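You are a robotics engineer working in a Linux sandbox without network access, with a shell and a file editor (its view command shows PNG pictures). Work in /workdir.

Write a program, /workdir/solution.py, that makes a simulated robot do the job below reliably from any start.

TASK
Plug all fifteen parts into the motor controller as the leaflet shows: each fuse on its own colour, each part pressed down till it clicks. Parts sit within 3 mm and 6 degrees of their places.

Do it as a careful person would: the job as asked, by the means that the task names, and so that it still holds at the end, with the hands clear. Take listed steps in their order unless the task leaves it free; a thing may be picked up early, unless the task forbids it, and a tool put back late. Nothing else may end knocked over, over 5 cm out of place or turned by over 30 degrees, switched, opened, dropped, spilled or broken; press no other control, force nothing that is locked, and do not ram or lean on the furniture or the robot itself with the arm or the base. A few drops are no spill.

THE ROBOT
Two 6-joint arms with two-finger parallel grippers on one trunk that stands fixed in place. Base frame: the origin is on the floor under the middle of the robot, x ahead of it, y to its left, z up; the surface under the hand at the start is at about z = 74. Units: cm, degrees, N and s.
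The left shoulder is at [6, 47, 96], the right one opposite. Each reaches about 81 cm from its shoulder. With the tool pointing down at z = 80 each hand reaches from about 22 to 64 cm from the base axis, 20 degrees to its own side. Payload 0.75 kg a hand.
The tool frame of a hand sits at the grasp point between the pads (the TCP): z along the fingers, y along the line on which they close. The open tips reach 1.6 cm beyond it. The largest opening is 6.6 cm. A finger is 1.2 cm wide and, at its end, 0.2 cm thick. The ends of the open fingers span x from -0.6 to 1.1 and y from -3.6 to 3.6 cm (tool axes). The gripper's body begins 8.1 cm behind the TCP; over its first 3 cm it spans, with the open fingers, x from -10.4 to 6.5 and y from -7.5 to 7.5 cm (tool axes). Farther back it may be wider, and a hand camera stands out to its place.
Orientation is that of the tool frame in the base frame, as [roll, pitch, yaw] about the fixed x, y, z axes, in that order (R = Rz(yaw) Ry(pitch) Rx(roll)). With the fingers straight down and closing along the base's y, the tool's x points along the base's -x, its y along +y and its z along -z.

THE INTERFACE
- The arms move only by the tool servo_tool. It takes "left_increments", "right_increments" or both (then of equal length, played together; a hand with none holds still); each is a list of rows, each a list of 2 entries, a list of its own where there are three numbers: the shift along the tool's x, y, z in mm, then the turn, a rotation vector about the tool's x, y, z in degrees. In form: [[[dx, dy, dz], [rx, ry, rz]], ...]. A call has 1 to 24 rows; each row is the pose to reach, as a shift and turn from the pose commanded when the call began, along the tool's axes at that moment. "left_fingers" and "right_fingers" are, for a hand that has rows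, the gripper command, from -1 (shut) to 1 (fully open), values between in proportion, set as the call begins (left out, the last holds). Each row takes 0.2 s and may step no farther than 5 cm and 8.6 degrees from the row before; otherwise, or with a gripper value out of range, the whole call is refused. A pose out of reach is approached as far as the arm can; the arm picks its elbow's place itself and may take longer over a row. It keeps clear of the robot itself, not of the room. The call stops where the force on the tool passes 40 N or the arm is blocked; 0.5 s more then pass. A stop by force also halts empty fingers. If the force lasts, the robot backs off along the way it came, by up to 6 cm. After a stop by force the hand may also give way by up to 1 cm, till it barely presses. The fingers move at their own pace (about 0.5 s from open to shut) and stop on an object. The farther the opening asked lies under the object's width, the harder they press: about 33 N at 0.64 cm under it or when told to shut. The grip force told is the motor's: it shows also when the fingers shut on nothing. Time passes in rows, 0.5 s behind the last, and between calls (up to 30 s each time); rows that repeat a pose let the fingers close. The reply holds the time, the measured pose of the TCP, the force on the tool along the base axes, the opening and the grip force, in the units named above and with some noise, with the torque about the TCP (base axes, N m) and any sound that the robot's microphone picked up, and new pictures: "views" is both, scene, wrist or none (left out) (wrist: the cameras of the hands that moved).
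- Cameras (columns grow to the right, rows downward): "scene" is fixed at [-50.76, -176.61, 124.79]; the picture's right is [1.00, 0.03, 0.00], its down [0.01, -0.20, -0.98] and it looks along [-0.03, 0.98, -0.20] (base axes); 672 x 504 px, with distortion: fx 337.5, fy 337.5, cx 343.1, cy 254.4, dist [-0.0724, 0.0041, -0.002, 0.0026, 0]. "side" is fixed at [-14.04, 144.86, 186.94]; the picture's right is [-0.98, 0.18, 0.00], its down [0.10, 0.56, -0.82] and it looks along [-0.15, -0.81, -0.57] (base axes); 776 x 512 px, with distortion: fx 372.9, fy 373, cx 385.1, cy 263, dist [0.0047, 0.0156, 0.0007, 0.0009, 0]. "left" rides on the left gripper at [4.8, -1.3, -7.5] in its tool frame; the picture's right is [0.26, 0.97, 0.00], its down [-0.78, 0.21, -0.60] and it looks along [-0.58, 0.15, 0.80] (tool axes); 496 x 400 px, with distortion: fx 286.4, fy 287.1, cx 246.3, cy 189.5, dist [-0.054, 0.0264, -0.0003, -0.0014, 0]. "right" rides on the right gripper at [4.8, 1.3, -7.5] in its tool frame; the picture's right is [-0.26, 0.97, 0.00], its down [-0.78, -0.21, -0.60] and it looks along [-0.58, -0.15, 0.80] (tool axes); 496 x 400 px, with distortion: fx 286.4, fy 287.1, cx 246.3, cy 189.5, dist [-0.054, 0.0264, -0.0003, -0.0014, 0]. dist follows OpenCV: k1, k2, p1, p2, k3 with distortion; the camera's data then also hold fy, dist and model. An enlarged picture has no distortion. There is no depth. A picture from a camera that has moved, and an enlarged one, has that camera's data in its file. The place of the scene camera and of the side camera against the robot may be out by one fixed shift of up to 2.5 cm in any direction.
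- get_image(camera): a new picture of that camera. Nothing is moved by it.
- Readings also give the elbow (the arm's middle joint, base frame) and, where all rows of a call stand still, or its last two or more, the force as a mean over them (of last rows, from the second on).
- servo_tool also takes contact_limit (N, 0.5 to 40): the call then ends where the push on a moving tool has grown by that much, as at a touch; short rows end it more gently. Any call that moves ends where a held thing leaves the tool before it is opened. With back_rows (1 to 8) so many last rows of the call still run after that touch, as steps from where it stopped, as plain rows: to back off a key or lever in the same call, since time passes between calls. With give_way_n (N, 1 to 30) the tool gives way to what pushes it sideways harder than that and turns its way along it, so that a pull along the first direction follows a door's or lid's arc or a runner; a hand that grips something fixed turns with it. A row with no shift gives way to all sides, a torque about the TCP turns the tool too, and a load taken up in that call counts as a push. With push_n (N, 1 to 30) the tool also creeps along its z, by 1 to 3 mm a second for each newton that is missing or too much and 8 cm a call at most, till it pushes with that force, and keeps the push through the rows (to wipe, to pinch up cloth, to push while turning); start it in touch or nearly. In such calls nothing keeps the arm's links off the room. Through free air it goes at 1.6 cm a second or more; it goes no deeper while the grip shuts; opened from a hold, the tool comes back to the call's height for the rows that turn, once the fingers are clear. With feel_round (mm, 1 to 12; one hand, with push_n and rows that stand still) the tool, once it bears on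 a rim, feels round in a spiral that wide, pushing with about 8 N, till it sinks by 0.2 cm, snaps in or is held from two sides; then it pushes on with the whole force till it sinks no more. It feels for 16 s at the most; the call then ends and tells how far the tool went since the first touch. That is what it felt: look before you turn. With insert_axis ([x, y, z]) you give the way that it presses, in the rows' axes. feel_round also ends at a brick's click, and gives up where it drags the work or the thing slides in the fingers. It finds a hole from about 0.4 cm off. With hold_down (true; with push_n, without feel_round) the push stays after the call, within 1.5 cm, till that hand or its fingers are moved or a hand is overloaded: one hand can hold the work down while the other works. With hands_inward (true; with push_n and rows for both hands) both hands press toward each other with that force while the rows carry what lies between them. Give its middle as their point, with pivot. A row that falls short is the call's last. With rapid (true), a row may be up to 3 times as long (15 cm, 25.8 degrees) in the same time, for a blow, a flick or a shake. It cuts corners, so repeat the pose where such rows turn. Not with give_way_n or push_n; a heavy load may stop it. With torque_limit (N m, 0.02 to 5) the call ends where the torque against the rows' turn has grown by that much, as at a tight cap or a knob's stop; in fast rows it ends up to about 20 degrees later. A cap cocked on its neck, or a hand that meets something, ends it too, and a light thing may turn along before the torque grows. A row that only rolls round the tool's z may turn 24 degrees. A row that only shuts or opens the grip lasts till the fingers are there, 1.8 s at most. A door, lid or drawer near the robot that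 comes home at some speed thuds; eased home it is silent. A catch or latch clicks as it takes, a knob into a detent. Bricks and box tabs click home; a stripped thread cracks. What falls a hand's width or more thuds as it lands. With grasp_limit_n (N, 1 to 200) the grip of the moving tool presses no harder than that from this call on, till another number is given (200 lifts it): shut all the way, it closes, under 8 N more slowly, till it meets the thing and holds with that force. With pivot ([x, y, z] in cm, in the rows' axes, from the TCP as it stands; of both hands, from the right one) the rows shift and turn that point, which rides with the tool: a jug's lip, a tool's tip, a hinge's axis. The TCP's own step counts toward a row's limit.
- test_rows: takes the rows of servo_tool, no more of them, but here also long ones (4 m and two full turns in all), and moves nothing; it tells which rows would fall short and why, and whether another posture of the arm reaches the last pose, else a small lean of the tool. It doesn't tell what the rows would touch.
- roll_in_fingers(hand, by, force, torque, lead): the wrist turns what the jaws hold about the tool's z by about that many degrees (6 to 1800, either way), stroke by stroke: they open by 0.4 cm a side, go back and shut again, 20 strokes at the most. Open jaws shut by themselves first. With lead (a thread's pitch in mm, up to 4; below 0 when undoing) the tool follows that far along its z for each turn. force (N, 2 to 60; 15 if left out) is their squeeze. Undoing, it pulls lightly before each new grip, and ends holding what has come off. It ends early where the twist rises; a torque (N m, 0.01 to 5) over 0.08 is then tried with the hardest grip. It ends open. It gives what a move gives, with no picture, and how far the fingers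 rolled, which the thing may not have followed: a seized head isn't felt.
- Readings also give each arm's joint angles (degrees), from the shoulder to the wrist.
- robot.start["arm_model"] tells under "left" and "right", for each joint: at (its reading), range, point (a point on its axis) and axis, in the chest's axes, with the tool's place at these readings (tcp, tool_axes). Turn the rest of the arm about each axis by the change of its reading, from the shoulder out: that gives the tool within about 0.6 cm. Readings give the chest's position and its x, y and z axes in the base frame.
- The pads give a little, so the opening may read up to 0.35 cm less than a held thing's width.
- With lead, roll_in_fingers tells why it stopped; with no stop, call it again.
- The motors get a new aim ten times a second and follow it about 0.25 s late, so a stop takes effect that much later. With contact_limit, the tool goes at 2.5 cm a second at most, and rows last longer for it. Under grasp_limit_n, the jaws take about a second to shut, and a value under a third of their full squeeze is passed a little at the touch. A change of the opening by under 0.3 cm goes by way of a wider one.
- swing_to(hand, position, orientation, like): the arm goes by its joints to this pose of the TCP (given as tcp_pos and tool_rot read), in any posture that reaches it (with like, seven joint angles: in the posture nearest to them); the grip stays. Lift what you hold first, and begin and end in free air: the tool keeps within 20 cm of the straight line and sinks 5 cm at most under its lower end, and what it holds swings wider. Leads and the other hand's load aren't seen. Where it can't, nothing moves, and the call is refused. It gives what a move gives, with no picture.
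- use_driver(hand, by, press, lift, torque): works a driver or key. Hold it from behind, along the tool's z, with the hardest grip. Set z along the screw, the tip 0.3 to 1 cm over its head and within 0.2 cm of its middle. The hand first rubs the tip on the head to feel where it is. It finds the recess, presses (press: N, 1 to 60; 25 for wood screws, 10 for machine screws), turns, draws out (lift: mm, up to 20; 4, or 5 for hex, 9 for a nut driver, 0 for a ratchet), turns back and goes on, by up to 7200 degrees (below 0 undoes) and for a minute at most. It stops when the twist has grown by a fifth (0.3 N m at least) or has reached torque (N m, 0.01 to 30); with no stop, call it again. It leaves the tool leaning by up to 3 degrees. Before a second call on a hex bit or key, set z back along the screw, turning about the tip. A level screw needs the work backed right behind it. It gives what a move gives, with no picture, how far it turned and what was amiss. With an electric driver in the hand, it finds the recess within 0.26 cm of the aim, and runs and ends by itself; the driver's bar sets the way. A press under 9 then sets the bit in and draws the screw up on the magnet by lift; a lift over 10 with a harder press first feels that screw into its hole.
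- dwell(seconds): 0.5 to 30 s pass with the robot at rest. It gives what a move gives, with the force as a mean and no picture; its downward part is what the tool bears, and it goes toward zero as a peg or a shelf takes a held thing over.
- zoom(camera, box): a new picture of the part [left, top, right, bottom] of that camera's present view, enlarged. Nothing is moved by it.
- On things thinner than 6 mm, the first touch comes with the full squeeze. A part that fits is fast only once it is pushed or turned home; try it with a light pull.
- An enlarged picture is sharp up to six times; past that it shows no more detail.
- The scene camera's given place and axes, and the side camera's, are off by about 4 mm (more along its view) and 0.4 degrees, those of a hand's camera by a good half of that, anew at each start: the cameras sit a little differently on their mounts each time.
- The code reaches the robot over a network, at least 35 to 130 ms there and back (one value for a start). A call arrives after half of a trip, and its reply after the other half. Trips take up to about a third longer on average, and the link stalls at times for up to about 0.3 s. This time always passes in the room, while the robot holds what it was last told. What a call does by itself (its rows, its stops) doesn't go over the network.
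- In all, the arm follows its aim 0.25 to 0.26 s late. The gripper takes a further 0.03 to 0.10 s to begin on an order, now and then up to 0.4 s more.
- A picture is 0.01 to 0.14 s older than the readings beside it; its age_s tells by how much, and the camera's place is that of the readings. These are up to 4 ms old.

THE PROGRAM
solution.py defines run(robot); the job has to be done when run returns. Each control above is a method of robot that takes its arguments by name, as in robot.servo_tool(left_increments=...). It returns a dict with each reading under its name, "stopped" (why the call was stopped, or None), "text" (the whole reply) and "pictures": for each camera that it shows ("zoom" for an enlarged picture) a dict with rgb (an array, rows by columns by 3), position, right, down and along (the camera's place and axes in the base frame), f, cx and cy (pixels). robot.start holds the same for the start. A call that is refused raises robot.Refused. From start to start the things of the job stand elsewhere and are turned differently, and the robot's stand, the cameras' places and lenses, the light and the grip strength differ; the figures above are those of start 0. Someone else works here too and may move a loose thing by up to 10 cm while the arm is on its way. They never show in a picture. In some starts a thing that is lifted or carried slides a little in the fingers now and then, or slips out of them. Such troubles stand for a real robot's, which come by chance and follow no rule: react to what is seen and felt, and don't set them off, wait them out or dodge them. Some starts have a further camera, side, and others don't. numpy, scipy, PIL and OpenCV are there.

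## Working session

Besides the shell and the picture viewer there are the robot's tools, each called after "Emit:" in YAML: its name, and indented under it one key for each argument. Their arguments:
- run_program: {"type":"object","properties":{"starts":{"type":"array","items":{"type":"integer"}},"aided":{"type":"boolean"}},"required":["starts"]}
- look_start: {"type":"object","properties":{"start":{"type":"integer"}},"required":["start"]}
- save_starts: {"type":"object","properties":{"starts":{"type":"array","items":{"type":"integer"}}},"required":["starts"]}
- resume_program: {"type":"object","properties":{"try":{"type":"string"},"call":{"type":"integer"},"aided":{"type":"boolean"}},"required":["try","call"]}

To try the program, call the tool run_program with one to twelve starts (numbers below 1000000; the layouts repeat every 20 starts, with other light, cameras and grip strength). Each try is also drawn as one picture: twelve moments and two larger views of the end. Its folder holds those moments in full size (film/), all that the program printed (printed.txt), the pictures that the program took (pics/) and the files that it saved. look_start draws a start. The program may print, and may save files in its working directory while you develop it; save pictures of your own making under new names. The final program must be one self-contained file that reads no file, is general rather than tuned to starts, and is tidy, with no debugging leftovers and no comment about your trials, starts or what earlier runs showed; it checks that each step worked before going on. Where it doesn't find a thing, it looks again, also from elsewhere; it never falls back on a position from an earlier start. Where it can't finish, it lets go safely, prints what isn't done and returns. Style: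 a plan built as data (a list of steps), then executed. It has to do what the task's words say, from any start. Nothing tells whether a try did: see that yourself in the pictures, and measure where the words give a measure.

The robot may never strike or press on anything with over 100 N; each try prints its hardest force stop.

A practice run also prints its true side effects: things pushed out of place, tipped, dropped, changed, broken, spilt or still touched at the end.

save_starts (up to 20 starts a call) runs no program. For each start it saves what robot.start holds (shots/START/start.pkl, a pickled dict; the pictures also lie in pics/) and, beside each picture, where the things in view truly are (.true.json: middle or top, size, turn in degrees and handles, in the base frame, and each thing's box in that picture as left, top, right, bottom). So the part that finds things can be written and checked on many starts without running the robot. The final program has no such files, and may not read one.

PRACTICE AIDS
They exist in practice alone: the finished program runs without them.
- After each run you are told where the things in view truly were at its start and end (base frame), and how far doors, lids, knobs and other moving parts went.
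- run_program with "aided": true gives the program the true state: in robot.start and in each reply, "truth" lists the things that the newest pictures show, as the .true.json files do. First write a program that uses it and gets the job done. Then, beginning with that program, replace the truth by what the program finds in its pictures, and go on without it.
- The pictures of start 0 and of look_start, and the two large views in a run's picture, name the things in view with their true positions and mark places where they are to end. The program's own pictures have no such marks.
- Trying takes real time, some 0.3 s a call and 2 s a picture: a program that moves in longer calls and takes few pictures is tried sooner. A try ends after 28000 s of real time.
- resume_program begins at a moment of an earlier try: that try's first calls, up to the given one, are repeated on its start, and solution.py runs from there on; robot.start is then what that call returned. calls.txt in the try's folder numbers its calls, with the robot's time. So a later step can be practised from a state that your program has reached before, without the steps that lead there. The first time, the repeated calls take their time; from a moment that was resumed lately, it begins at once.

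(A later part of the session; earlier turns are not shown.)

```bash
cd /workdir; wc -l src/*.py; cat src/a_geometry.py src/b_kit.py
```

```text
  130 src/a_geometry.py
  193 src/b_kit.py
  280 src/c_vision.py
  303 src/d_hand.py
  285 src/e_world.py
  163 src/f_grasps.py
  443 src/g_work.py
   45 src/h_plan.py
 1842 total
from copy import copy, deepcopy
from dataclasses import dataclass

import cv2
import numpy as np
from scipy.spatial.transform import Rotation

# ---------------------------------------------------------------------------
# Poses (4 x 4 matrices, cm)
# ---------------------------------------------------------------------------

DEG = np.pi / 180
UP = np.array([0.0, 0.0, 1.0])


def pose(rotation=None, position=(0, 0, 0)):
    result = np.eye(4)
    if rotation is not None:
        result[:3, :3] = rotation
    result[:3, 3] = position
    return result


def shift(x=0.0, y=0.0, z=0.0):
    return pose(None, (x, y, z))


def turn_matrix(vector):
    return cv2.Rodrigues(np.asarray(vector, float))[0]


def turn_vector(matrix):
    return Rotation.from_matrix(matrix[:3, :3]).as_rotvec()


def turn(axis, degrees):
    return pose(turn_matrix(np.eye(3)["xyz".index(axis)] * degrees * DEG))


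def inverse(frame):
    return pose(frame[:3, :3].T, -frame[:3, :3].T @ frame[:3, 3])


def apply(frame, points):
    return np.asarray(points) @ frame[:3, :3].T + frame[:3, 3]


def from_twist(twist):
    """The pose of a shift (first three numbers) and a rotation vector (last three)."""
    return pose(turn_matrix(twist[3:]), twist[:3])


def to_twist(frame):
    return np.r_[frame[:3, 3], turn_vector(frame)]


def difference(goal, now):
    """Shift and rotation vector that lead from one pose to another, in the outer axes."""
    return np.r_[goal[:3, 3] - now[:3, 3], turn_vector(goal @ inverse(now))]


def moved(frame, twist):
    """A pose shifted, and turned about its own origin, in the outer axes."""
    return pose(turn_matrix(twist[3:]) @ frame[:3, :3], frame[:3, 3] + twist[:3])


def spread(cm, degrees):
    """The covariance of a twist with these standard deviations."""
    return np.diag(np.r_[np.broadcast_to(cm, 3), np.broadcast_to(degrees, 3) * DEG] ** 2)


def length(vectors):
    return np.linalg.norm(vectors, axis=-1)


def unit(vectors):
    return vectors / length(vectors)[..., None]


def heading(frame):
    return np.arctan2(frame[1, 0] - frame[0, 1], frame[0, 0] + frame[1, 1]) / DEG


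# ---------------------------------------------------------------------------
# Shapes: lists of flat, convex, coloured faces
# ---------------------------------------------------------------------------

def rectangle(x, y, size_x, size_y):
    return np.array([[1, 1], [-1, 1], [-1, -1], [1, -1]]) * [size_x / 2, size_y / 2] + [x, y]


def circle(x, y, diameter, corners=16):
    angles = np.arange(corners) * 2 * np.pi / corners
    return np.c_[np.cos(angles), np.sin(angles)] * diameter / 2 + [x, y]


def level(outline, z):
    return np.c_[outline, np.full(len(outline), z)]


def patch(outline, z, colour, layer=1):
    """A mark that lies on a level face."""
    return [(level(outline, z + 0.002 * layer), colour)]


def solid(foot, top, side_colour, top_colour=None):
    sides = [(np.array([foot[i - 1], foot[i], top[i], top[i - 1]]), side_colour) for i in range(len(foot))]
    return sides + [(top, top_colour or side_colour), (foot[::-1], top_colour or side_colour)]


def prism(outline, low, high, side_colour, top_colour=None):
    return solid(level(outline, low), level(outline, high), side_colour, top_colour)


class Shape:
    """Faces as arrays. A face whose colour is None only hides what lies behind it."""

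    def __init__(self, faces):
        corners = [corners for corners, _ in faces]
        sizes = [len(c) for c in corners]
        self.colours = np.array([colour or (np.nan,) * 3 for _, colour in faces], float)
        self.points = np.vstack(corners)
        self.low, self.high = self.points.min(0), self.points.max(0)
        self.first = np.r_[0, np.cumsum(sizes)]
        self.face_of = np.repeat(np.arange(len(faces)), sizes)
        self.next = np.concatenate([np.roll(np.arange(n), -1) + at for n, at in zip(sizes, self.first)])
        a, b, c = (self.points[self.first[:-1] + i] for i in range(3))
        self.normals = unit(np.cross(b - a, c - b))




# ---------------------------------------------------------------------------
# What the kit and the fingers look like. Colours are (side, top).
# The board's frame: origin in the middle of its face, x toward the motor sockets, z up.
# A part's frame: origin at its foot, axes as the board's once it is plugged in.
# ---------------------------------------------------------------------------

BOARD_GREEN = (54, 94, 56)
MAT_BLUE = (130, 146, 150)
WOOD = (190, 148, 95)
PAD_PINK = (118, 72, 71), (217, 141, 132)
BLACK = (17, 16, 14), (43, 39, 34)
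SLOT = (10, 9, 8)
SOCKET_RED = (70, 12, 8), (184, 42, 33)
SOCKET_GREEN = (36, 77, 30), (100, 176, 84)
PLUG_GREEN = (45, 82, 33), (76, 133, 62)
ORANGE = (135, 64, 15), (212, 128, 48)
PURPLE = (48, 22, 50), (66, 36, 68)
NAVY = (18, 28, 55), (39, 62, 110)
DARK_RED = (88, 26, 20), (115, 30, 22)
METAL = (92, 76, 76), (128, 120, 104)
WHITE = (125, 113, 92), (190, 185, 158)
FUSE_COLOURS = {"red": ((92, 17, 11), (155, 50, 40)), "blue": ((26, 50, 82), (50, 88, 130)),
                "yellow": ((128, 86, 13), (196, 157, 30))}
GOLD = (85, 70, 20), (190, 145, 55)
BLADE = (48, 60, 44),
PRINT = (140, 155, 130)
FINGER = (30, 26, 21)

BOARD_SIZE = 16.4, 24.4
PADS = [(1.02, y, 21.0, 14.9) for y in (22.04, -22.04)]
MAT = 1.0, 0, 30.0, 60.0
TABLE_Z, MAT_Z, PAD_Z, SOCKET_Z = -2.42, -1.42, -0.42, 0.86
PIN_LENGTH, PIN_PITCH = 0.8, 0.254


def block(x, y, size_x, size_y, low, high, colours):
    return prism(rectangle(x, y, size_x, size_y), low, high, *colours)


def slotted(x, y, size_x, size_y, colours=BLACK, slot=SLOT, wall=0.21):
    return (block(x, y, size_x, size_y, 0, SOCKET_Z, colours)
            + patch(rectangle(x, y, size_x - 2 * wall, size_y - 2 * wall), SOCKET_Z, slot))


def printed_frame(size_x, size_y, line=0.08):
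    return [face for side in (1, -1) for outline in (rectangle(side * size_x / 2, 0, line, size_y + line),
                                                     rectangle(0, side * size_y / 2, size_x - line, line))
            for face in patch(outline, 0, PRINT)]


def header(x, count, colours=BLACK):
    """A row of pins under a module."""
    faces = block(x, 0, 0.25, count * PIN_PITCH, PIN_LENGTH, 1.04, colours)
    for y in (np.arange(count) - (count - 1) / 2) * PIN_PITCH:
        faces += block(x, y, 0.07, 0.07, 0, PIN_LENGTH, GOLD)[:4]
    return faces


def heat_sink():
    faces, outline = block(0, 0, 1.06, 1.2, 1.2, 1.45, METAL), rectangle(0, 1.845, 1.06, 0.79)[::-1]
    for y in np.arange(-2, 3) * 0.27:
        faces += solid(np.insert(outline, 1, y - 0.06, 1), np.insert(outline, 1, y + 0.06, 1), (130, 114, 102), (78, 72, 63))
    return faces


@dataclass(eq=False)
class Kind:
    """A kind of part.

    bands: the ranges of height at which the fingers can hold it, the first being for plugging it in;
    floor: how low on it the fingertips may be as it goes home; holds: the directions, in degrees from its y, across
    which it can be held; twins: the turns that leave it looking the same; depth: how far it goes
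    into its socket; rests: the attitudes in which it can be put down.
    """
    name: str
    colours: tuple
    faces: list
    socket: list
    bands: list
    floor: float
    holds: tuple = (0, 90)
    twins: tuple = (0,)
    depth: float = PIN_LENGTH
    seat_z: float = SOCKET_Z - PIN_LENGTH
    in_foam: float = 0.75
    rests: tuple = (np.eye(4), turn("y", 90), turn("y", -90))

    def __post_init__(self):
        self.shape = Shape(self.faces)
        self.middle = np.array([0, 0, (self.bands[-1][0] + self.shape.high[2]) / 2])
        self.radius = length(self.shape.points - self.middle).max()


def fuse(colour):
    colours = FUSE_COLOURS[colour]
    socket = patch(rectangle(0, 0, 2.24, 1.82), 0, colours[1]) + block(0, 0, 1.82, 0.53, 0, SOCKET_Z, BLACK)
    faces = (block(0, 0, 1.8, 0.44, 0.8, 1.8, colours) + block(0, 0, 1.9, 0.52, 1.8, 2.0, colours)
             + patch(rectangle(0, 0, 0.7, 0.36), 2.0, None))
    for x in (-0.46, 0.46):
        faces += block(x, 0, 0.52, 0.07, 0, PIN_LENGTH, BLADE)
        socket += patch(rectangle(x, 0, 0.54, 0.18), SOCKET_Z, SLOT)
    return Kind(colour + " fuse", colours, faces, socket,
                bands=[(0.8, 2.0)], floor=1.05, twins=(0, 180), rests=(turn("x", 90),))


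PLUG = Kind("terminal plug", PLUG_GREEN,
            block(0, 0, 1.19, 2.07, 0.8, 2.4, PLUG_GREEN) + block(0, 0, 0.58, 1.55, 0, 0.8, PLUG_GREEN)
            + [face for y in (-0.75, -0.25, 0.25, 0.75) for face in patch(circle(0, y, 0.38, 6), 2.43, WHITE[1])],
            slotted(0, 0, 1.08, 2.08, SOCKET_GREEN, (26, 66, 21), 0.23) + printed_frame(2.38, 2.48),
            bands=[(0.8, 2.4)], floor=1.1, holds=(0, 90, 30, -30), twins=(0, 180))
RELAY = Kind("relay", ORANGE,
             block(0, 0, 2.0, 2.68, 0.8, 1.22, BLACK) + block(0, 0, 2.0, 2.63, 1.22, 4.16, ORANGE)
             + block(0, 0.65, 1.4, 0.1, 0, 0.8, BLADE) + block(0, -0.65, 1.4, 0.1, 0, 0.8, BLADE),
             slotted(0, 0.65, 1.89, 0.61) + slotted(0, -0.65, 1.89, 0.61) + printed_frame(2.47, 3.07),
             bands=[(1.2, 3.6)], floor=2.0, twins=(0, 180))
DRIVER = Kind("driver", PURPLE,
              header(0.635, 8, SOCKET_RED) + header(-0.635, 6) + block(0, 0, 1.53, 2.08, 1.04, 1.2, PURPLE)
              + patch(rectangle(0.66, 0, 0.2, 2.06), 1.2, DARK_RED[0]) + heat_sink(),
              slotted(0.635, 0, 0.62, 2.33, SOCKET_RED, SOCKET_RED[0]) + slotted(-0.635, 0, 0.62, 1.82)
              + printed_frame(2.39, 2.47),
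              bands=[(1.3, 2.24), (1.04, 1.2)], floor=1.5)
PROCESSOR = Kind("processor", NAVY,
                 header(0.89, 16) + header(-0.89, 12) + block(0, 0, 2.18, 4.74, 1.04, 1.22, NAVY)
                 + block(0, -0.7, 1.57, 2.56, 1.22, 1.78, METAL) + block(0, 2.09, 0.81, 0.8, 1.22, 1.49, METAL)
                 + patch(rectangle(0, 1.13, 0.53, 0.53), 1.27, BLACK[1]),
                 slotted(0.89, 0, 0.62, 4.35) + slotted(-0.89, 0, 0.62, 3.34) + printed_frame(2.55, 5.29),
                 bands=[(1.04, 1.22)], floor=0.55)
DISPLAY = Kind("display", DARK_RED,
               header(1.02, 10) + header(-1.02, 6) + block(0, 0, 2.56, 4.59, 1.04, 1.22, DARK_RED)
               + block(0.33, 0, 1.92, 4.2, 1.22, 1.97, WHITE) + patch(rectangle(0.33, 0, 1.68, 3.98), 1.97, BLACK[1]),
               slotted(1.02, 0, 0.62, 2.83) + slotted(-1.02, 0, 0.62, 1.82) + printed_frame(2.96, 4.97),
               bands=[(1.04, 1.22)], floor=0.55)
KNOB = Kind("knob", BLACK,
            prism(circle(0, 0, 1.96), 0, 1.62, *BLACK) + patch(circle(0, 0, 1.52), 1.62, WHITE[1]),
            block(0, 0, 1.4, 1.4, 0, SOCKET_Z, (BOARD_GREEN, WHITE[1])) + prism(circle(0, 0, 0.6, 12), SOCKET_Z, 1.9, *WHITE),
            bands=[(0, 1.6)], floor=0.3, holds=tuple(range(0, 180, 15)), twins=tuple(range(0, 360, 15)),
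            depth=1.0, seat_z=0.92, in_foam=0)
FUSES = {colour: fuse(colour) for colour in FUSE_COLOURS}


@dataclass(eq=False)
class Socket:
    name: str
    kind: Kind
    x: float
    y: float

    def __post_init__(self):
        self.faces = [(corners + [self.x, self.y, 0], colour) for corners, colour in self.kind.socket]
        self.shape = Shape([face for face in self.faces if face[0][:, 2].max() > 0.1])
        self.seat = shift(self.x, self.y, self.kind.seat_z)


# The board as the leaflet draws it: each socket's name, what goes there, and its place.
SOCKETS = {entry[0]: Socket(*entry) for entry in [
    ("MOTOR 1", PLUG, 5.6, 9.2), ("MOTOR 2", PLUG, 5.6, 5.0), ("MOTOR 3", PLUG, 5.6, 0.8),
    ("RELAY 1", RELAY, 5.6, -4.4), ("RELAY 2", RELAY, 5.6, -9.6),
    ("DRIVER 1", DRIVER, 0.2, 9.2), ("DRIVER 2", DRIVER, 0.2, 5.0), ("DRIVER 3", DRIVER, 0.2, 0.8),
    ("10 A", FUSES["red"], 0.4, -3.6), ("15 A", FUSES["blue"], 0.4, -7.0), ("20 A", FUSES["yellow"], 0.4, -10.4),
    ("PROCESSOR", PROCESSOR, -5.0, 8.2), ("DISPLAY", DISPLAY, -5.0, 0.8),
    ("SPEED", KNOB, -5.0, -5.0), ("TORQUE", KNOB, -5.0, -9.8),
]}

BOARD = Shape(block(0, 0, *BOARD_SIZE, -0.16, 0, ((40, 70, 42), BOARD_GREEN))
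              + block(0, 0, 17.0, 25.0, MAT_Z, -0.6, (None,))
              + [face for corner in rectangle(0, 0, 15.2, 23.2) for face in patch(circle(*corner, 0.54, 8), 0.08, WHITE[1])]
              + [face for socket in SOCKETS.values() for face in socket.faces])
TRAY = Shape(block(*MAT, TABLE_Z, MAT_Z, (WOOD, MAT_BLUE)) + patch(rectangle(-2, 0, 44, 62), TABLE_Z, WOOD)
             + [face for pad in PADS for face in block(*pad, MAT_Z, PAD_Z, PAD_PINK)]
             + patch(rectangle(1, 14, 21, 1.2), MAT_Z, None) + patch(rectangle(1, -14, 21, 1.2), MAT_Z, None))
BACKDROP = Shape(patch(rectangle(0, 0, 400, 400)[::-1], 60, (150, 150, 150)))


def fingertips(opening):
    """The wedge-shaped ends of both fingers, in the tool frame."""
    faces = []
    for side in (1, -1):
        root, tip = (level(rectangle(x, side * (opening / 2 + y), size_x, size_y), z)
                     for x, y, size_x, size_y, z in ((-0.02, 1.57, 4.32, 2.05, -4.4), (0.39, 0.04, 1.0, 0.12, 1.6)))
        faces += solid(root, tip, FINGER)
    return Shape(faces)


def knuckles(opening):
    """The rest of the fingers, as far as the hand's camera sees it."""
    outline = np.array([(-1.6, -4.3), (1.7, -3.5), (2.5, -4.0), (2.9, -4.8), (2.6, -5.7), (1.2, -7.2), (-1.7, -9)])
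    faces = []
    for side in (1, -1):
        low, high = sorted(side * (opening / 2 + y) for y in (0.4, 2.6))
        faces += solid(np.insert(outline, 1, low, 1), np.insert(outline, 1, high, 1), None)
    return Shape(faces)
```

```bash
cd /workdir; cat src/c_vision.py src/d_hand.py
```

```text
# ---------------------------------------------------------------------------
# Vision: draw the model as a camera would see it, and fit its edges to the picture
# ---------------------------------------------------------------------------

NEAR = 0.8
SWEEP_FROM = 26
UNLIKE = 12.0
SHEEN, USUAL_SURROUNDINGS = 0.2, np.array([115, 100, 82])


def tones(rgb):
    """Colours, scaled so that light and shade count for little."""
    logs = np.log(np.asarray(rgb, np.float32) + 20)
    brightness = logs.mean(-1, keepdims=True)
    return (logs - brightness) / 0.13 + brightness / 0.55


def unlikeness(tones_a, tones_b):
    return np.minimum(np.sum((tones_a - tones_b) ** 2, -1), UNLIKE)


class View:
    """An undistorted picture, the pose of its camera, and the items that were in the hands at the time."""

    def __init__(self, picture, camera):
        self.smooth = cv2.GaussianBlur(picture["rgb"].astype(np.float32), (0, 0), 0.8)
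        self.height, self.width = self.smooth.shape[:2]
        self.f = picture["f"]
        self.centre = np.array([picture["cx"], picture["cy"]])
        self.camera = camera
        self.foreground = []

    def around(self, point, radius):
        """The part of the view that shows a ball; None if its middle is out of sight."""
        local = apply(inverse(self.camera), point)
        if local[2] < NEAR or not self.inside(self.pixels(local)):
            return None
        half = radius * self.f / local[2] + 12
        left, top = np.maximum(self.pixels(local) - half, 0).astype(int)
        right, bottom = (self.pixels(local) + half).astype(int)
        part = copy(self)
        part.smooth, part.centre = self.smooth[top:bottom, left:right], self.centre - [left, top]
        part.height, part.width = part.smooth.shape[:2]
        return part

    def shrunk(self, factor):
        small = copy(self)
        small.smooth = cv2.resize(self.smooth, None, fx=factor, fy=factor, interpolation=cv2.INTER_AREA)
        small.f, small.centre = self.f * factor, (self.centre + 0.5) * factor - 0.5
        small.height, small.width = small.smooth.shape[:2]
        return small

    def pixels(self, local):
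        return local[..., :2] / local[..., 2:] * self.f + self.centre

    def project(self, points):
        return self.pixels(apply(inverse(self.camera), points))

    def on_level(self, pixels, z):
        """Where the rays through these pixels meet the level plane at z."""
        flat = (np.asarray(pixels, float) - self.centre) / self.f
        rays = np.concatenate([flat, np.ones_like(flat[..., :1])], -1) @ self.camera[:3, :3].T
        return self.camera[:3, 3] + rays * (z - self.camera[2, 3]) / np.minimum(rays[..., 2:], -1e-6)

    def inside(self, pixels, margin=0):
        return np.all((pixels >= margin) & (pixels <= [self.width - 1 - margin, self.height - 1 - margin]), -1)


def clipped(corners):
    """The part of a polygon that lies in front of the camera."""
    result = []
    for a, b in zip(corners, np.roll(corners, -1, 0)):
        if a[2] >= NEAR:
            result.append(a)
        if (a[2] >= NEAR) != (b[2] >= NEAR):
            result.append(a + (b - a) * (NEAR - a[2]) / (b[2] - a[2]))
    return np.array(result)


class Drawing:
    """Which face of which item shows at each pixel of a view. An item is (shape, pose)."""

    def __init__(self, view, items):
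        self.view, self.items = view, items
        self.face = np.full((view.height, view.width), -1, np.int32)
        self.nearness = np.zeros(self.face.shape, np.float32)
        self.offsets = np.r_[0, np.cumsum([len(shape.colours) for shape, _ in items])]
        self.colours = np.vstack([shape.colours for shape, _ in items] + [[np.nan] * 3])
        self.planes = np.zeros((len(self.colours), 3))
        self.columns = ((np.arange(view.width) - view.centre[0]) / view.f).astype(np.float32)
        self.rows = ((np.arange(view.height) - view.centre[1]) / view.f).astype(np.float32)[:, None]
        for (shape, frame), offset in zip(items, self.offsets):
            self._draw(shape, inverse(view.camera) @ frame, offset)
        self.gain = self._gain()
        self.sheen = SHEEN * (view.smooth[::6, ::6].mean((0, 1)) - USUAL_SURROUNDINGS * self.gain)
        self.colours = self.lit(self.colours)

    def _draw(self, shape, local, offset):
        view, first = self.view, shape.first
        points = apply(local, shape.points)
        normals = shape.normals @ local[:3, :3].T
        distance = np.sum(normals * points[first[:-1]], 1)
        pixels = view.pixels(np.c_[points[:, :2], np.maximum(points[:, 2], 1e-3)])
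        cut = np.minimum.reduceat(points[:, 2], first[:-1]) < NEAR
        ahead = np.maximum.reduceat(points[:, 2], first[:-1]) > NEAR
        within = np.all((np.maximum.reduceat(pixels, first[:-1]) >= 0)
                        & (np.minimum.reduceat(pixels, first[:-1]) < [view.width, view.height]), 1)
        for face in np.flatnonzero((distance < -1e-3) & ahead & (within | cut)):
            span = slice(first[face], first[face + 1])
            outline = view.pixels(clipped(points[span])) if cut[face] else pixels[span]
            left, top = np.maximum(np.floor(outline.min(0)), 0).astype(int)
            right, bottom = np.minimum(np.ceil(outline.max(0)) + 1, [view.width, view.height]).astype(int)
            if left >= right or top >= bottom:
                continue
            mask = np.zeros((bottom - top, right - left), np.uint8)
            cv2.fillPoly(mask, [np.round((outline - [left, top]) * 16).astype(np.int32)], 1, shift=4)
            plane = self.planes[offset + face] = normals[face] / distance[face]
            a, b, c = plane.astype(np.float32)
            nearness = a * self.columns[left:right] + (b * self.rows[top:bottom] + c)
            nearness = np.minimum(nearness, np.float32(1 / max(points[span, 2].min(), NEAR)))
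            shows = (nearness > self.nearness[top:bottom, left:right]) & mask.view(bool)
            np.copyto(self.nearness[top:bottom, left:right], nearness, where=shows)
            np.copyto(self.face[top:bottom, left:right], offset + face, where=shows)

    def _gain(self):
        """The picture's brightness and colour cast against the model's colours."""
        drawn = self.colours[self.face[::6, ::6]].reshape(-1, 3)
        usable = drawn.sum(1) > 150
        if usable.sum() < 20:
            return np.ones(3)
        return np.median(self.view.smooth[::6, ::6].reshape(-1, 3)[usable] / drawn[usable], 0)

    def lit(self, colours):
        """Colours in this picture's light, with the sheen of the surroundings on them."""
        return np.clip(colours * self.gain + self.sheen, 0, 255)

    def mask(self, item):
        """The pixels that lie well inside an item's outline."""
        shows = (self.face >= self.offsets[item]) & (self.face < self.offsets[item + 1])
        return cv2.erode(shows.astype(np.uint8), np.ones((3, 3))) > 0

    def misfit(self):
        """How unlike the picture each pixel is; not a number where the model gives no colour."""
        return unlikeness(tones(self.view.smooth), tones(cv2.GaussianBlur(self.colours[self.face], (5, 5), 1.4)))

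    def face_at(self, pixels):
        at = np.round(pixels).astype(int)
        return self.face[at[:, 1], at[:, 0]]

    def edge_points(self, item, spacing):
        """Points on the item's visible edges: places, normals in the picture, colour steps."""
        view, (shape, frame), offset = self.view, self.items[item], self.offsets[item]
        points = apply(inverse(view.camera) @ frame, shape.points)
        edges = np.flatnonzero(self.planes[offset + shape.face_of].any(1))
        start, end = points[edges], points[shape.next[edges]]
        ahead = np.maximum(start[:, 2], end[:, 2]) > NEAR + 0.1
        edges, start, end = edges[ahead], start[ahead], end[ahead]
        for near, far in ((start, end), (end, start)):
            cut = near[:, 2] < NEAR
            near[cut] += (far[cut] - near[cut]) * (NEAR - near[cut, 2:]) / (far[cut, 2:] - near[cut, 2:])
        along = view.pixels(end) - view.pixels(start)
        counts = (length(along) / spacing).astype(int)
        edge = np.repeat(np.arange(len(edges)), counts)
        share = ((np.arange(len(edge)) - np.repeat(np.cumsum(counts) - counts, counts) + 1) / (counts[edge] + 1))
        share = share * start[edge, 2] / (share * start[edge, 2] + (1 - share) * end[edge, 2])
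        local = start[edge] + (end[edge] - start[edge]) * share[:, None]
        keep = view.inside(view.pixels(local), 6)
        edge, local = edge[keep], local[keep]
        pixels = view.pixels(local)
        normals = along[edge][:, ::-1] * [-1, 1] / length(along[edge])[:, None]
        own = offset + shape.face_of[edges[edge]]
        other = self.face_at(pixels + 1.6 * normals)
        behind = np.sum(self.planes[other] * local, 1)
        steps = tones(self.colours[other]) - tones(self.colours[own])
        keep = (self.face_at(pixels - 1.6 * normals) == own) & (behind < 1.0001) & (length(steps) > 0.6)
        return apply(view.camera, local[keep]), normals[keep], steps[keep]


class Edges:
    """Edge points of the model, each with the likeliest matching edges in the picture."""

    def __init__(self, drawing, movers, reach, spacing):
        view = self.view = drawing.view
        found = [drawing.edge_points(item, spacing) for item in movers]
        self.points, self.normals, steps = (np.vstack(part) for part in zip(*found))
        self.pixels = view.project(self.points)
        self.offsets = self.scores = np.zeros((len(self.points), 1))
        self.weights = np.minimum(length(steps) / 2.5, 1)
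        if len(self.points):
            (self._sweep if reach >= SWEEP_FROM else self._search)(steps, reach)

    def _sweep(self, steps, reach):
        """Shift all points together over the picture, and take the shift at which most of them meet edges."""
        small = tones(cv2.GaussianBlur(self.view.smooth, (0, 0), 2.0)[::2, ::2])
        slopes = np.concatenate(np.gradient(small, axis=(1, 0)), -1)
        half = reach // 2
        slopes = np.pad(slopes / (length(slopes)[..., None] + 0.2), ((half, half), (half, half), (0, 0)))
        patterns = (self.normals[:, :, None] * unit(steps)[:, None]).reshape(-1, 6) * self.weights[:, None]
        some = slice(None, None, len(patterns) // 400 + 1)
        total = sum(np.maximum(slopes[row:row + 2 * half + 1, column:column + 2 * half + 1] @ pattern, 0) ** 2
                    for (column, row), pattern in zip(np.round(self.pixels[some] / 2).astype(int),
                                                      patterns[some].astype(np.float32)))
        shifts = np.stack(np.meshgrid(*[np.arange(-half, half + 1) * 2] * 2), -1)
        best = shifts.reshape(-1, 2)[np.argmax(total * (1 - 0.15 * length(shifts) / reach))]
        self.offsets = (self.normals @ best)[:, None]
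        self.scores = np.ones_like(self.offsets)

    def _search(self, steps, reach):
        """Look along each point's normal for steps of the expected colour."""
        offsets = np.arange(-reach - 3, reach + 4)
        lines = self.pixels[:, None] + self.normals[:, None] * offsets[:, None]
        sideways = self.normals[:, None, ::-1] * [1, -1]
        profile = tones(np.mean([cv2.remap(self.view.smooth, (lines + side * sideways).astype(np.float32), None,
                                           cv2.INTER_LINEAR, borderMode=cv2.BORDER_REPLICATE)
                                 for side in (-1.5, 0, 1.5)], 0))
        size = length(steps)[:, None]
        change = profile[:, 2:] - profile[:, :-2]
        slope = np.einsum("ntc,nc->nt", change, steps / size)
        before, at, after = slope[:, 1:-3], slope[:, 2:-2], slope[:, 3:-1]
        wide = profile[:, 5:-1] - profile[:, 1:-5]
        likeness = np.clip((before + after) / (length(wide) + 0.04), 0, 1) ** 4
        scores = np.clip((before + after - 0.15) / (0.5 * size), 0, 1) * likeness * ((at > before) & (at >= after))
        peaks = offsets[3:-3] + 0.5 * (after - before) / np.maximum(2 * at - before - after, 1e-3)
        best = np.argsort(-scores, 1)[:, :4]
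        self.scores = np.take_along_axis(scores, best, 1)
        self.offsets = np.where(self.scores > 0, np.take_along_axis(peaks, best, 1), 0)

    def match(self, motion, anchor, blur):
        """After a motion: each point's miss in pixels, its match, and its slope per twist at the anchor."""
        camera = self.view.camera
        points = apply(motion, self.points)
        local = apply(inverse(camera), points)
        misses = self.offsets - np.sum((self.view.pixels(local) - self.pixels) * self.normals, 1)[:, None]
        chances = self.scores * np.exp(-0.5 * (misses / blur) ** 2)
        total = chances.sum(1)
        inward = -np.sum(self.normals * local[:, :2], 1) / local[:, 2]
        slope = np.c_[self.normals, inward] * self.view.f / local[:, 2:] @ camera[:3, :3].T @ anchor[:3, :3]
        slope = np.c_[slope, np.cross(apply(inverse(anchor), points), slope)]
        return (chances * misses).sum(1) / (total + 1e-9), total / (total + 0.15) * 1.15, slope


@dataclass
class Fit:
    motion: np.ndarray
    score: float
    points: int
    information: np.ndarray


def align(scenes, movers, anchor, freedom, reaches=(10, 4), spacing=5):
    """Find the rigid motion that lays some items' edges on those in the pictures.

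    scenes: (view, items) pairs; movers: the items that move; freedom: covariance of the
    motion in the anchor's frame; reaches: how many pixels are searched, pass by pass.
    """
    prior = np.linalg.inv(freedom)
    twist, score, count, information = np.zeros(6), 0.0, 0, prior
    motion = np.eye(4)
    for reach in reaches:
        undo = inverse(motion)
        sets = [Edges(Drawing(view, [(shape, motion @ frame if i in movers else frame)
                                     for i, (shape, frame) in enumerate(items)]), movers, reach, spacing)
                for view, items in scenes]
        weights = np.concatenate([edges.weights for edges in sets])
        count = len(weights)
        if count < 8:
            return Fit(np.eye(4), 0.0, count, prior)
        sharpest = 20.0 if reach >= SWEEP_FROM else 1.0
        for blur in np.r_[np.geomspace(reach * 0.6, sharpest, 4 + int(reach / sharpest) // 2), sharpest, sharpest]:
            matches = [edges.match(motion @ undo, anchor @ shift(*twist[:3]), blur) for edges in sets]
            misses, match, slope = (np.concatenate(part) for part in zip(*matches))
            weighted = slope.T * (match * weights / blur ** 2)
            information = weighted @ slope + prior
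            step = np.linalg.solve(information, weighted @ misses - prior @ twist)
            twist = to_twist(moved(from_twist(twist), step))
            motion = anchor @ from_twist(twist) @ inverse(anchor)
        score = float(np.minimum(match, 1) @ weights / weights.sum())
    return Fit(motion, score, count, information)




# ---------------------------------------------------------------------------
# The arms
# ---------------------------------------------------------------------------

DOWN = pose(np.diag([-1.0, 1.0, -1.0]))
FULL_OPENING = 6.6
MOST_ROWS, ROW_SECONDS = 24, 0.2
STRAIGHTEST_ELBOW = 22 * DEG

# How the soft joints trail their aims. A joint's lever is how far the tool rises per radian.
SAG_PER_LEVER = np.array([0, 2.13, 1.37, 2.2, 0.76, 0]) * DEG / 100
DEAD_BAND = np.array([0.15, 0.23, 0, 0.19, 0.21, 0.2]) * DEG
DEAD_BAND_PER_LEVER = np.array([0, 1.16, 1.37, 0, 0, 0]) * DEG / 100
GIVE_PER_TORQUE = np.array([0.25, 0.235, 0.147, 0.59, 0.59, 1]) * DEG / 100


class Trouble(Exception):
    """A step did not work."""


def pointing(yaw, tilt):
    """The tool's attitude, leaning from straight down toward the direction yaw."""
    return turn("z", yaw) @ turn("y", -tilt) @ DOWN


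def between(start, end, share):
    return moved(start, difference(end, start) * share)


def shares(start, end, cm, degrees):
    """Where to divide the way between two poses, so that no step is longer than this."""
    way = difference(end, start)
    count = int(max(length(way[:3]) / cm, length(way[3:]) / (degrees * DEG))) + 1
    return np.arange(1, count + 1) / count


def subdivided(first, poses, cm, degrees):
    return [between(start, end, share) for start, end in zip([first] + poses, poses)
            for share in shares(start, end, cm, degrees)]


class Link:
    """The robot, its newest readings, and the count of clicks that it has heard."""

    def __init__(self, robot):
        self.robot, self.readings, self.clicks = robot, dict(robot.start), 0

    def call(self, name, **arguments):
        try:
            reply = getattr(self.robot, name)(**arguments)
        except self.robot.Refused as refusal:
            raise Trouble(f"{name} was refused: {refusal}") from refusal
        self.readings.update(reply)
        self.clicks += any(sound in str(reply.get("heard")) for sound in ("snap", "click"))
        return reply


class Chain:
    """The six joints of an arm, as the motors read them. At zero readings the arm points straight up."""

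    def __init__(self, start, side):
        model = start["arm_model"][side]
        chest = shift(*start["chest position"])
        self.used = [i for i, (low, high) in enumerate(model["range"]) if high > low]
        self.range = np.radians(model["range"])[self.used]
        self.range[2, 0] = STRAIGHTEST_ELBOW
        self.points = apply(chest, model["point"])[self.used]
        self.axes = unit(np.array(model["axis"])[self.used])
        self.tool = chest @ shift(*model["tcp"])
        tool, axes, self.points = self._joints(-np.radians(model["at"])[self.used])
        self.tool, self.axes = shift(*tool[:3, 3]), np.round(axes)
        self.shoulder, elbow, wrist = self.points[[1, 2, 4]]
        self.upper, self.fore, self.hand = length([elbow - self.shoulder, wrist - elbow, tool[:3, 3] - wrist])
        self.crook = np.arcsin((elbow - self.shoulder)[0] / self.upper)

    def _joints(self, angles):
        frame, axes, points = np.eye(4), [], []
        for axis, point, angle in zip(self.axes, self.points, angles):
            axes.append(frame[:3, :3] @ axis)
            points.append(apply(frame, point))
            rotation = turn_matrix(axis * angle)
            frame = frame @ pose(rotation, point - rotation @ point)
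        return frame @ self.tool, np.array(axes), np.array(points)

    def forward(self, angles):
        return self._joints(angles)[0]

    def slopes(self, angles):
        """The tool's twist for each joint's turn."""
        tool, axes, points = self._joints(angles)
        return np.c_[np.cross(axes, tool[:3, 3] - points), axes].T

    def backward(self, goal):
        """The joint angles for a pose, with the elbow up; stretched if the pose is too far."""
        wrist = apply(goal, [0, 0, -self.hand]) - self.shoulder
        bend = np.arccos(np.clip((wrist @ wrist - self.upper ** 2 - self.fore ** 2) / (2 * self.upper * self.fore), -1, 1))
        lean = np.arctan2(length(wrist[:2]), wrist[2]) - np.arctan2(np.sin(bend), self.upper / self.fore + np.cos(bend))
        bearing = np.arctan2(wrist[1], wrist[0])
        rest = turn("y", -(lean + bend) / DEG) @ turn("z", -bearing / DEG) @ goal
        return self.axes.sum(1) * [bearing, lean - self.crook, bend + self.crook, np.arctan2(rest[1, 2], rest[0, 2]),
                                   np.arccos(np.clip(rest[2, 2], -1, 1)), np.arctan2(rest[2, 1], -rest[2, 0])]


class Calibration:
    """A Kalman filter for where the tool truly is, in the board's frame, at given joint angles.

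    Its state: the joints' offsets and gains, the place of the arm's foot, and a rest that holds locally.
    """

    MIDDLE = np.array([0, 0.8, 1.1, 0, 0.7, 0])
    REST = spread(0.12, 0.3)

    def __init__(self, chain, board):
        self.chain, self.base = chain, inverse(board)
        self.state = np.zeros(24)
        self.covariance = np.diag(np.r_[(np.array([1, 1.5, 2, 3.5, 3.5, 3.5]) * DEG) ** 2, np.full(6, 0.012 ** 2),
                                        np.diag(spread((4, 4, 1), (0.4, 0.4, 6))), np.diag(self.REST)])
        self.last_seen = np.zeros(6)

    def tool(self, angles, state=None):
        offsets, gains, foot, rest = np.reshape(self.state if state is None else state, (4, 6))
        frame = self.chain.forward(angles + offsets + gains * (angles - self.MIDDLE))
        return from_twist(foot) @ self.base @ frame @ from_twist(rest)

    def angles(self, goal):
        """The readings at which the tool is at a goal."""
        offsets, gains, foot, rest = np.reshape(self.state, (4, 6))
        angles = self.chain.backward(inverse(from_twist(foot) @ self.base) @ goal @ inverse(from_twist(rest)))
        return (angles - offsets + gains * self.MIDDLE) / (1 + gains)

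    def _slopes(self, angles):
        undo = inverse(self.tool(angles))
        return np.array([to_twist(undo @ self.tool(angles, self.state + step)) for step in np.eye(24) * 1e-4]).T / 1e-4

    def predict(self, angles):
        """Let the local rest fade with the way gone. Gives the covariance of the tool's pose, in its axes."""
        keep = 0.9 * np.exp(-length(angles - self.last_seen) / 0.5)
        fading = np.r_[np.ones(18), np.full(6, keep)]
        self.state, self.last_seen = self.state * fading, angles
        self.covariance = self.covariance * np.outer(fading, fading)
        self.covariance[18:, 18:] += (1 - keep ** 2) * self.REST
        slopes = self._slopes(angles)
        return slopes @ self.covariance @ slopes.T

    def loosen(self, cm):
        """Allow for the kit having slid on the table."""
        self.covariance[12:18, 12:18] += spread((cm, cm, 0), (0, 0, 2 * cm))

    def reframe(self, change):
        foot = from_twist(self.state[12:18])
        self.base = inverse(foot) @ change @ foot @ self.base

    def update(self, angles, seen, covariance):
        slopes = self._slopes(angles)
        expected = slopes @ self.covariance @ slopes.T
        gain = self.covariance @ slopes.T @ np.linalg.inv(expected)
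        for _ in range(3):
            self.state = self.state + gain @ to_twist(inverse(self.tool(angles)) @ seen)
        self.covariance = self.covariance - gain @ (expected - covariance) @ gain.T


class Hand:
    """An arm with its gripper and camera. Its poses are in the board's frame."""

    def __init__(self, link, side):
        self.link, self.side = link, side
        self.sign = 1 if side == "left" else -1
        self.chain = Chain(link.robot.start, side)
        self.calibration = Calibration(self.chain, np.eye(4))
        self.lens = link.robot.start["pictures"][side]
        axes = Rotation.from_matrix(np.transpose([self.lens[key] for key in ("right", "down", "along")]))
        self.mount = inverse(self.read_pose()) @ pose(axes.as_matrix(), self.lens["position"])
        self.command = self.read_pose()
        self.part = self.in_hand = self.band = None

    def reading(self, name):
        return self.link.readings[f"{self.side}_{name}"]

    def read_pose(self):
        attitude = Rotation.from_euler("xyz", self.reading("tool_rot"), degrees=True)
        return pose(attitude.as_matrix(), self.reading("tcp_pos"))

    def angles(self):
        """The joint angles, refined by the tool's position, which reads finer."""
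        angles = np.radians(self.reading("joint angles"))[self.chain.used]
        miss = self.reading("tcp_pos") - self.chain.forward(angles)[:3, 3]
        return angles + np.linalg.pinv(self.chain.slopes(angles)[:3]) @ miss

    def tool(self):
        return self.calibration.tool(self.angles())

    def holds(self):
        return self.reading("opening") > 0.2

    def held(self):
        return self.tool() @ self.in_hand

    def fingers(self):
        opening, tool = self.reading("opening"), self.tool()
        return [(fingertips(opening), tool), (knuckles(opening), tool)]

    def reaches(self, tool):
        """Whether a pose lies within the joints' ranges, or no farther outside them than the present one."""
        low, high = self.chain.range.T
        angles, now = self.calibration.angles(tool), self.angles()
        return np.all((angles > np.minimum(low, now - 2 * DEG)) & (angles < np.maximum(high, now + 2 * DEG)))

    def strain(self, tool):
        """How awkward a pose is for the arm; infinite if it cannot work there."""
        _, shoulder, elbow, roll, wrist, twist = self.calibration.angles(tool) / DEG
        if shoulder > 68 or elbow < 30 or not 12 < wrist < 120 or abs(roll) > 130 or abs(twist) > 168:
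            return np.inf
        return sum(max(excess, 0) ** 2 for excess in ((shoulder - 54) / 6, (60 - elbow) / 11, (30 - wrist) / 10))

    def easiest(self, goals):
        """The first of some poses that is not awkward; failing that, the least awkward."""
        return min(goals, key=lambda goal: max(self.strain(goal), 2))

    def viewpoint(self, target, distance, azimuth, elevation):
        """The tool's pose at which the camera faces a point."""
        attitude = pointing(azimuth - self.sign * 14.5, 53 - elevation)
        return shift(*(target - apply(attitude @ self.mount, [0, 0, distance]))) @ attitude

    def picture(self, at=None, span=np.inf):
        """A view of the hand's camera, enlarged to show a span (cm) round a point."""
        camera = self.tool() @ self.mount
        size = np.array(self.lens["rgb"].shape[1::-1])
        middle = half = size / 2
        if at is not None:
            half = half * np.clip(span * self.lens["f"] / length(at - camera[:3, 3]) / size[0], 1 / 6, 1)
            middle = np.clip(View(self.lens, camera).project(at), half, size - half)
        box = [int(round(edge)) for edge in np.r_[middle - half, middle + half]]
        return View(self.link.call("zoom", camera=self.side, box=box)["pictures"]["zoom"], camera)

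    def synchronise(self):
        """In free air: make the commanded pose, from which all rows count, a known one."""
        goal = shift(z=1) @ self.read_pose()
        self.link.call("swing_to", hand=self.side, position=goal[:3, 3].tolist(), orientation=self.reading("tool_rot"))
        self.command = goal

    def outward(self, point):
        """The level direction from the shoulder to a point."""
        return unit((point - apply(self.calibration.base, self.chain.shoulder)) * [1, 1, 0])

    def _aim(self, angles, sides=0.0, force=(0, 0, 0)):
        """The command that brings the joints to these angles from these sides, and pushes with a force."""
        slopes = self.chain.slopes(angles)[:3]
        torques = (self.read_pose() @ inverse(self.tool()))[:3, :3] @ force @ slopes
        aim = (angles + slopes[2] * SAG_PER_LEVER + torques * GIVE_PER_TORQUE
               + sides * (DEAD_BAND + np.abs(slopes[2]) * DEAD_BAND_PER_LEVER))
        return self.chain.forward(np.clip(aim, *(self.chain.range + [0.6 * DEG, -0.6 * DEG]).T))

    def _send(self, aims, opening=None, **options):
        rows = subdivided(self.command, aims, 4.9, 8.4)
        if opening is not None:
            options[self.side + "_fingers"] = float(np.clip(2 * opening / FULL_OPENING - 1, -1, 1))
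        for first in range(0, len(rows), MOST_ROWS):
            batch = rows[first:first + MOST_ROWS]
            twists = [to_twist(inverse(self.command) @ row) for row in batch]
            options[self.side + "_increments"] = [[(t[:3] * 10).tolist(), (t[3:] / DEG).tolist()] for t in twists]
            reply = self.link.call("servo_tool", **options)
            if reply["stopped"] or "out of reach" in reply["text"]:
                self.command = self.read_pose()
                raise Trouble(reply["stopped"] or f"the {self.side} hand cannot reach there")
            self.command = batch[-1]

    def move(self, *goals, speed=16.0, opening=None, force=(0, 0, 0)):
        """Go through poses on straight lines (cm/s), taking up the joints' dead bands first."""
        if not all(self.reaches(goal) for goal in goals):
            raise Trouble(f"the {self.side} hand cannot reach there")
        aims, angles = [], self.angles()
        for goal, pace in zip(goals, np.broadcast_to(speed, len(goals))):
            start, end = angles, self.calibration.angles(goal)
            first, last = self.chain.forward(start), self.chain.forward(end)
            stages = shares(first, last, pace * ROW_SECONDS, 7)
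            for share in stages:
                attitude = self.chain.forward(start + share * (end - start))[:3, :3]
                ahead = self.chain.backward(pose(attitude, between(first, last, share)[:3, 3]))
                sides = np.clip((ahead - angles) * len(stages) / (0.1 * DEG), -1, 1)
                if share == stages[0]:
                    aims.append(self._aim(angles, sides))
                aims.append(self._aim(ahead, sides, force))
                angles = ahead
        self._send(aims, opening)

    def carry(self, *goals, **options):
        """Move the held part through poses."""
        self.move(*(goal @ inverse(self.in_hand) for goal in goals), **options)

    def slide(self, way, force, rows=3):
        """Go a short way while pushing with a force, the shoulder always ready to sink."""
        start = self.angles()
        change = self.calibration.angles(shift(*way) @ self.tool()) - start
        sides = np.clip(change / (0.1 * DEG), -1, 1)
        sides[1] = 1
        self._send([self._aim(start + change * row / rows, sides, force) for row in range(rows + 1)])

    def press(self, forces, **options):
        """Stay in place and bear down with one force (N) after another, changing gently."""
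        aims = [self._aim(self.angles(), force=-force * UP) for force in forces]
        self._send(subdivided(self.command, aims, 0.8, 8), **options)
```

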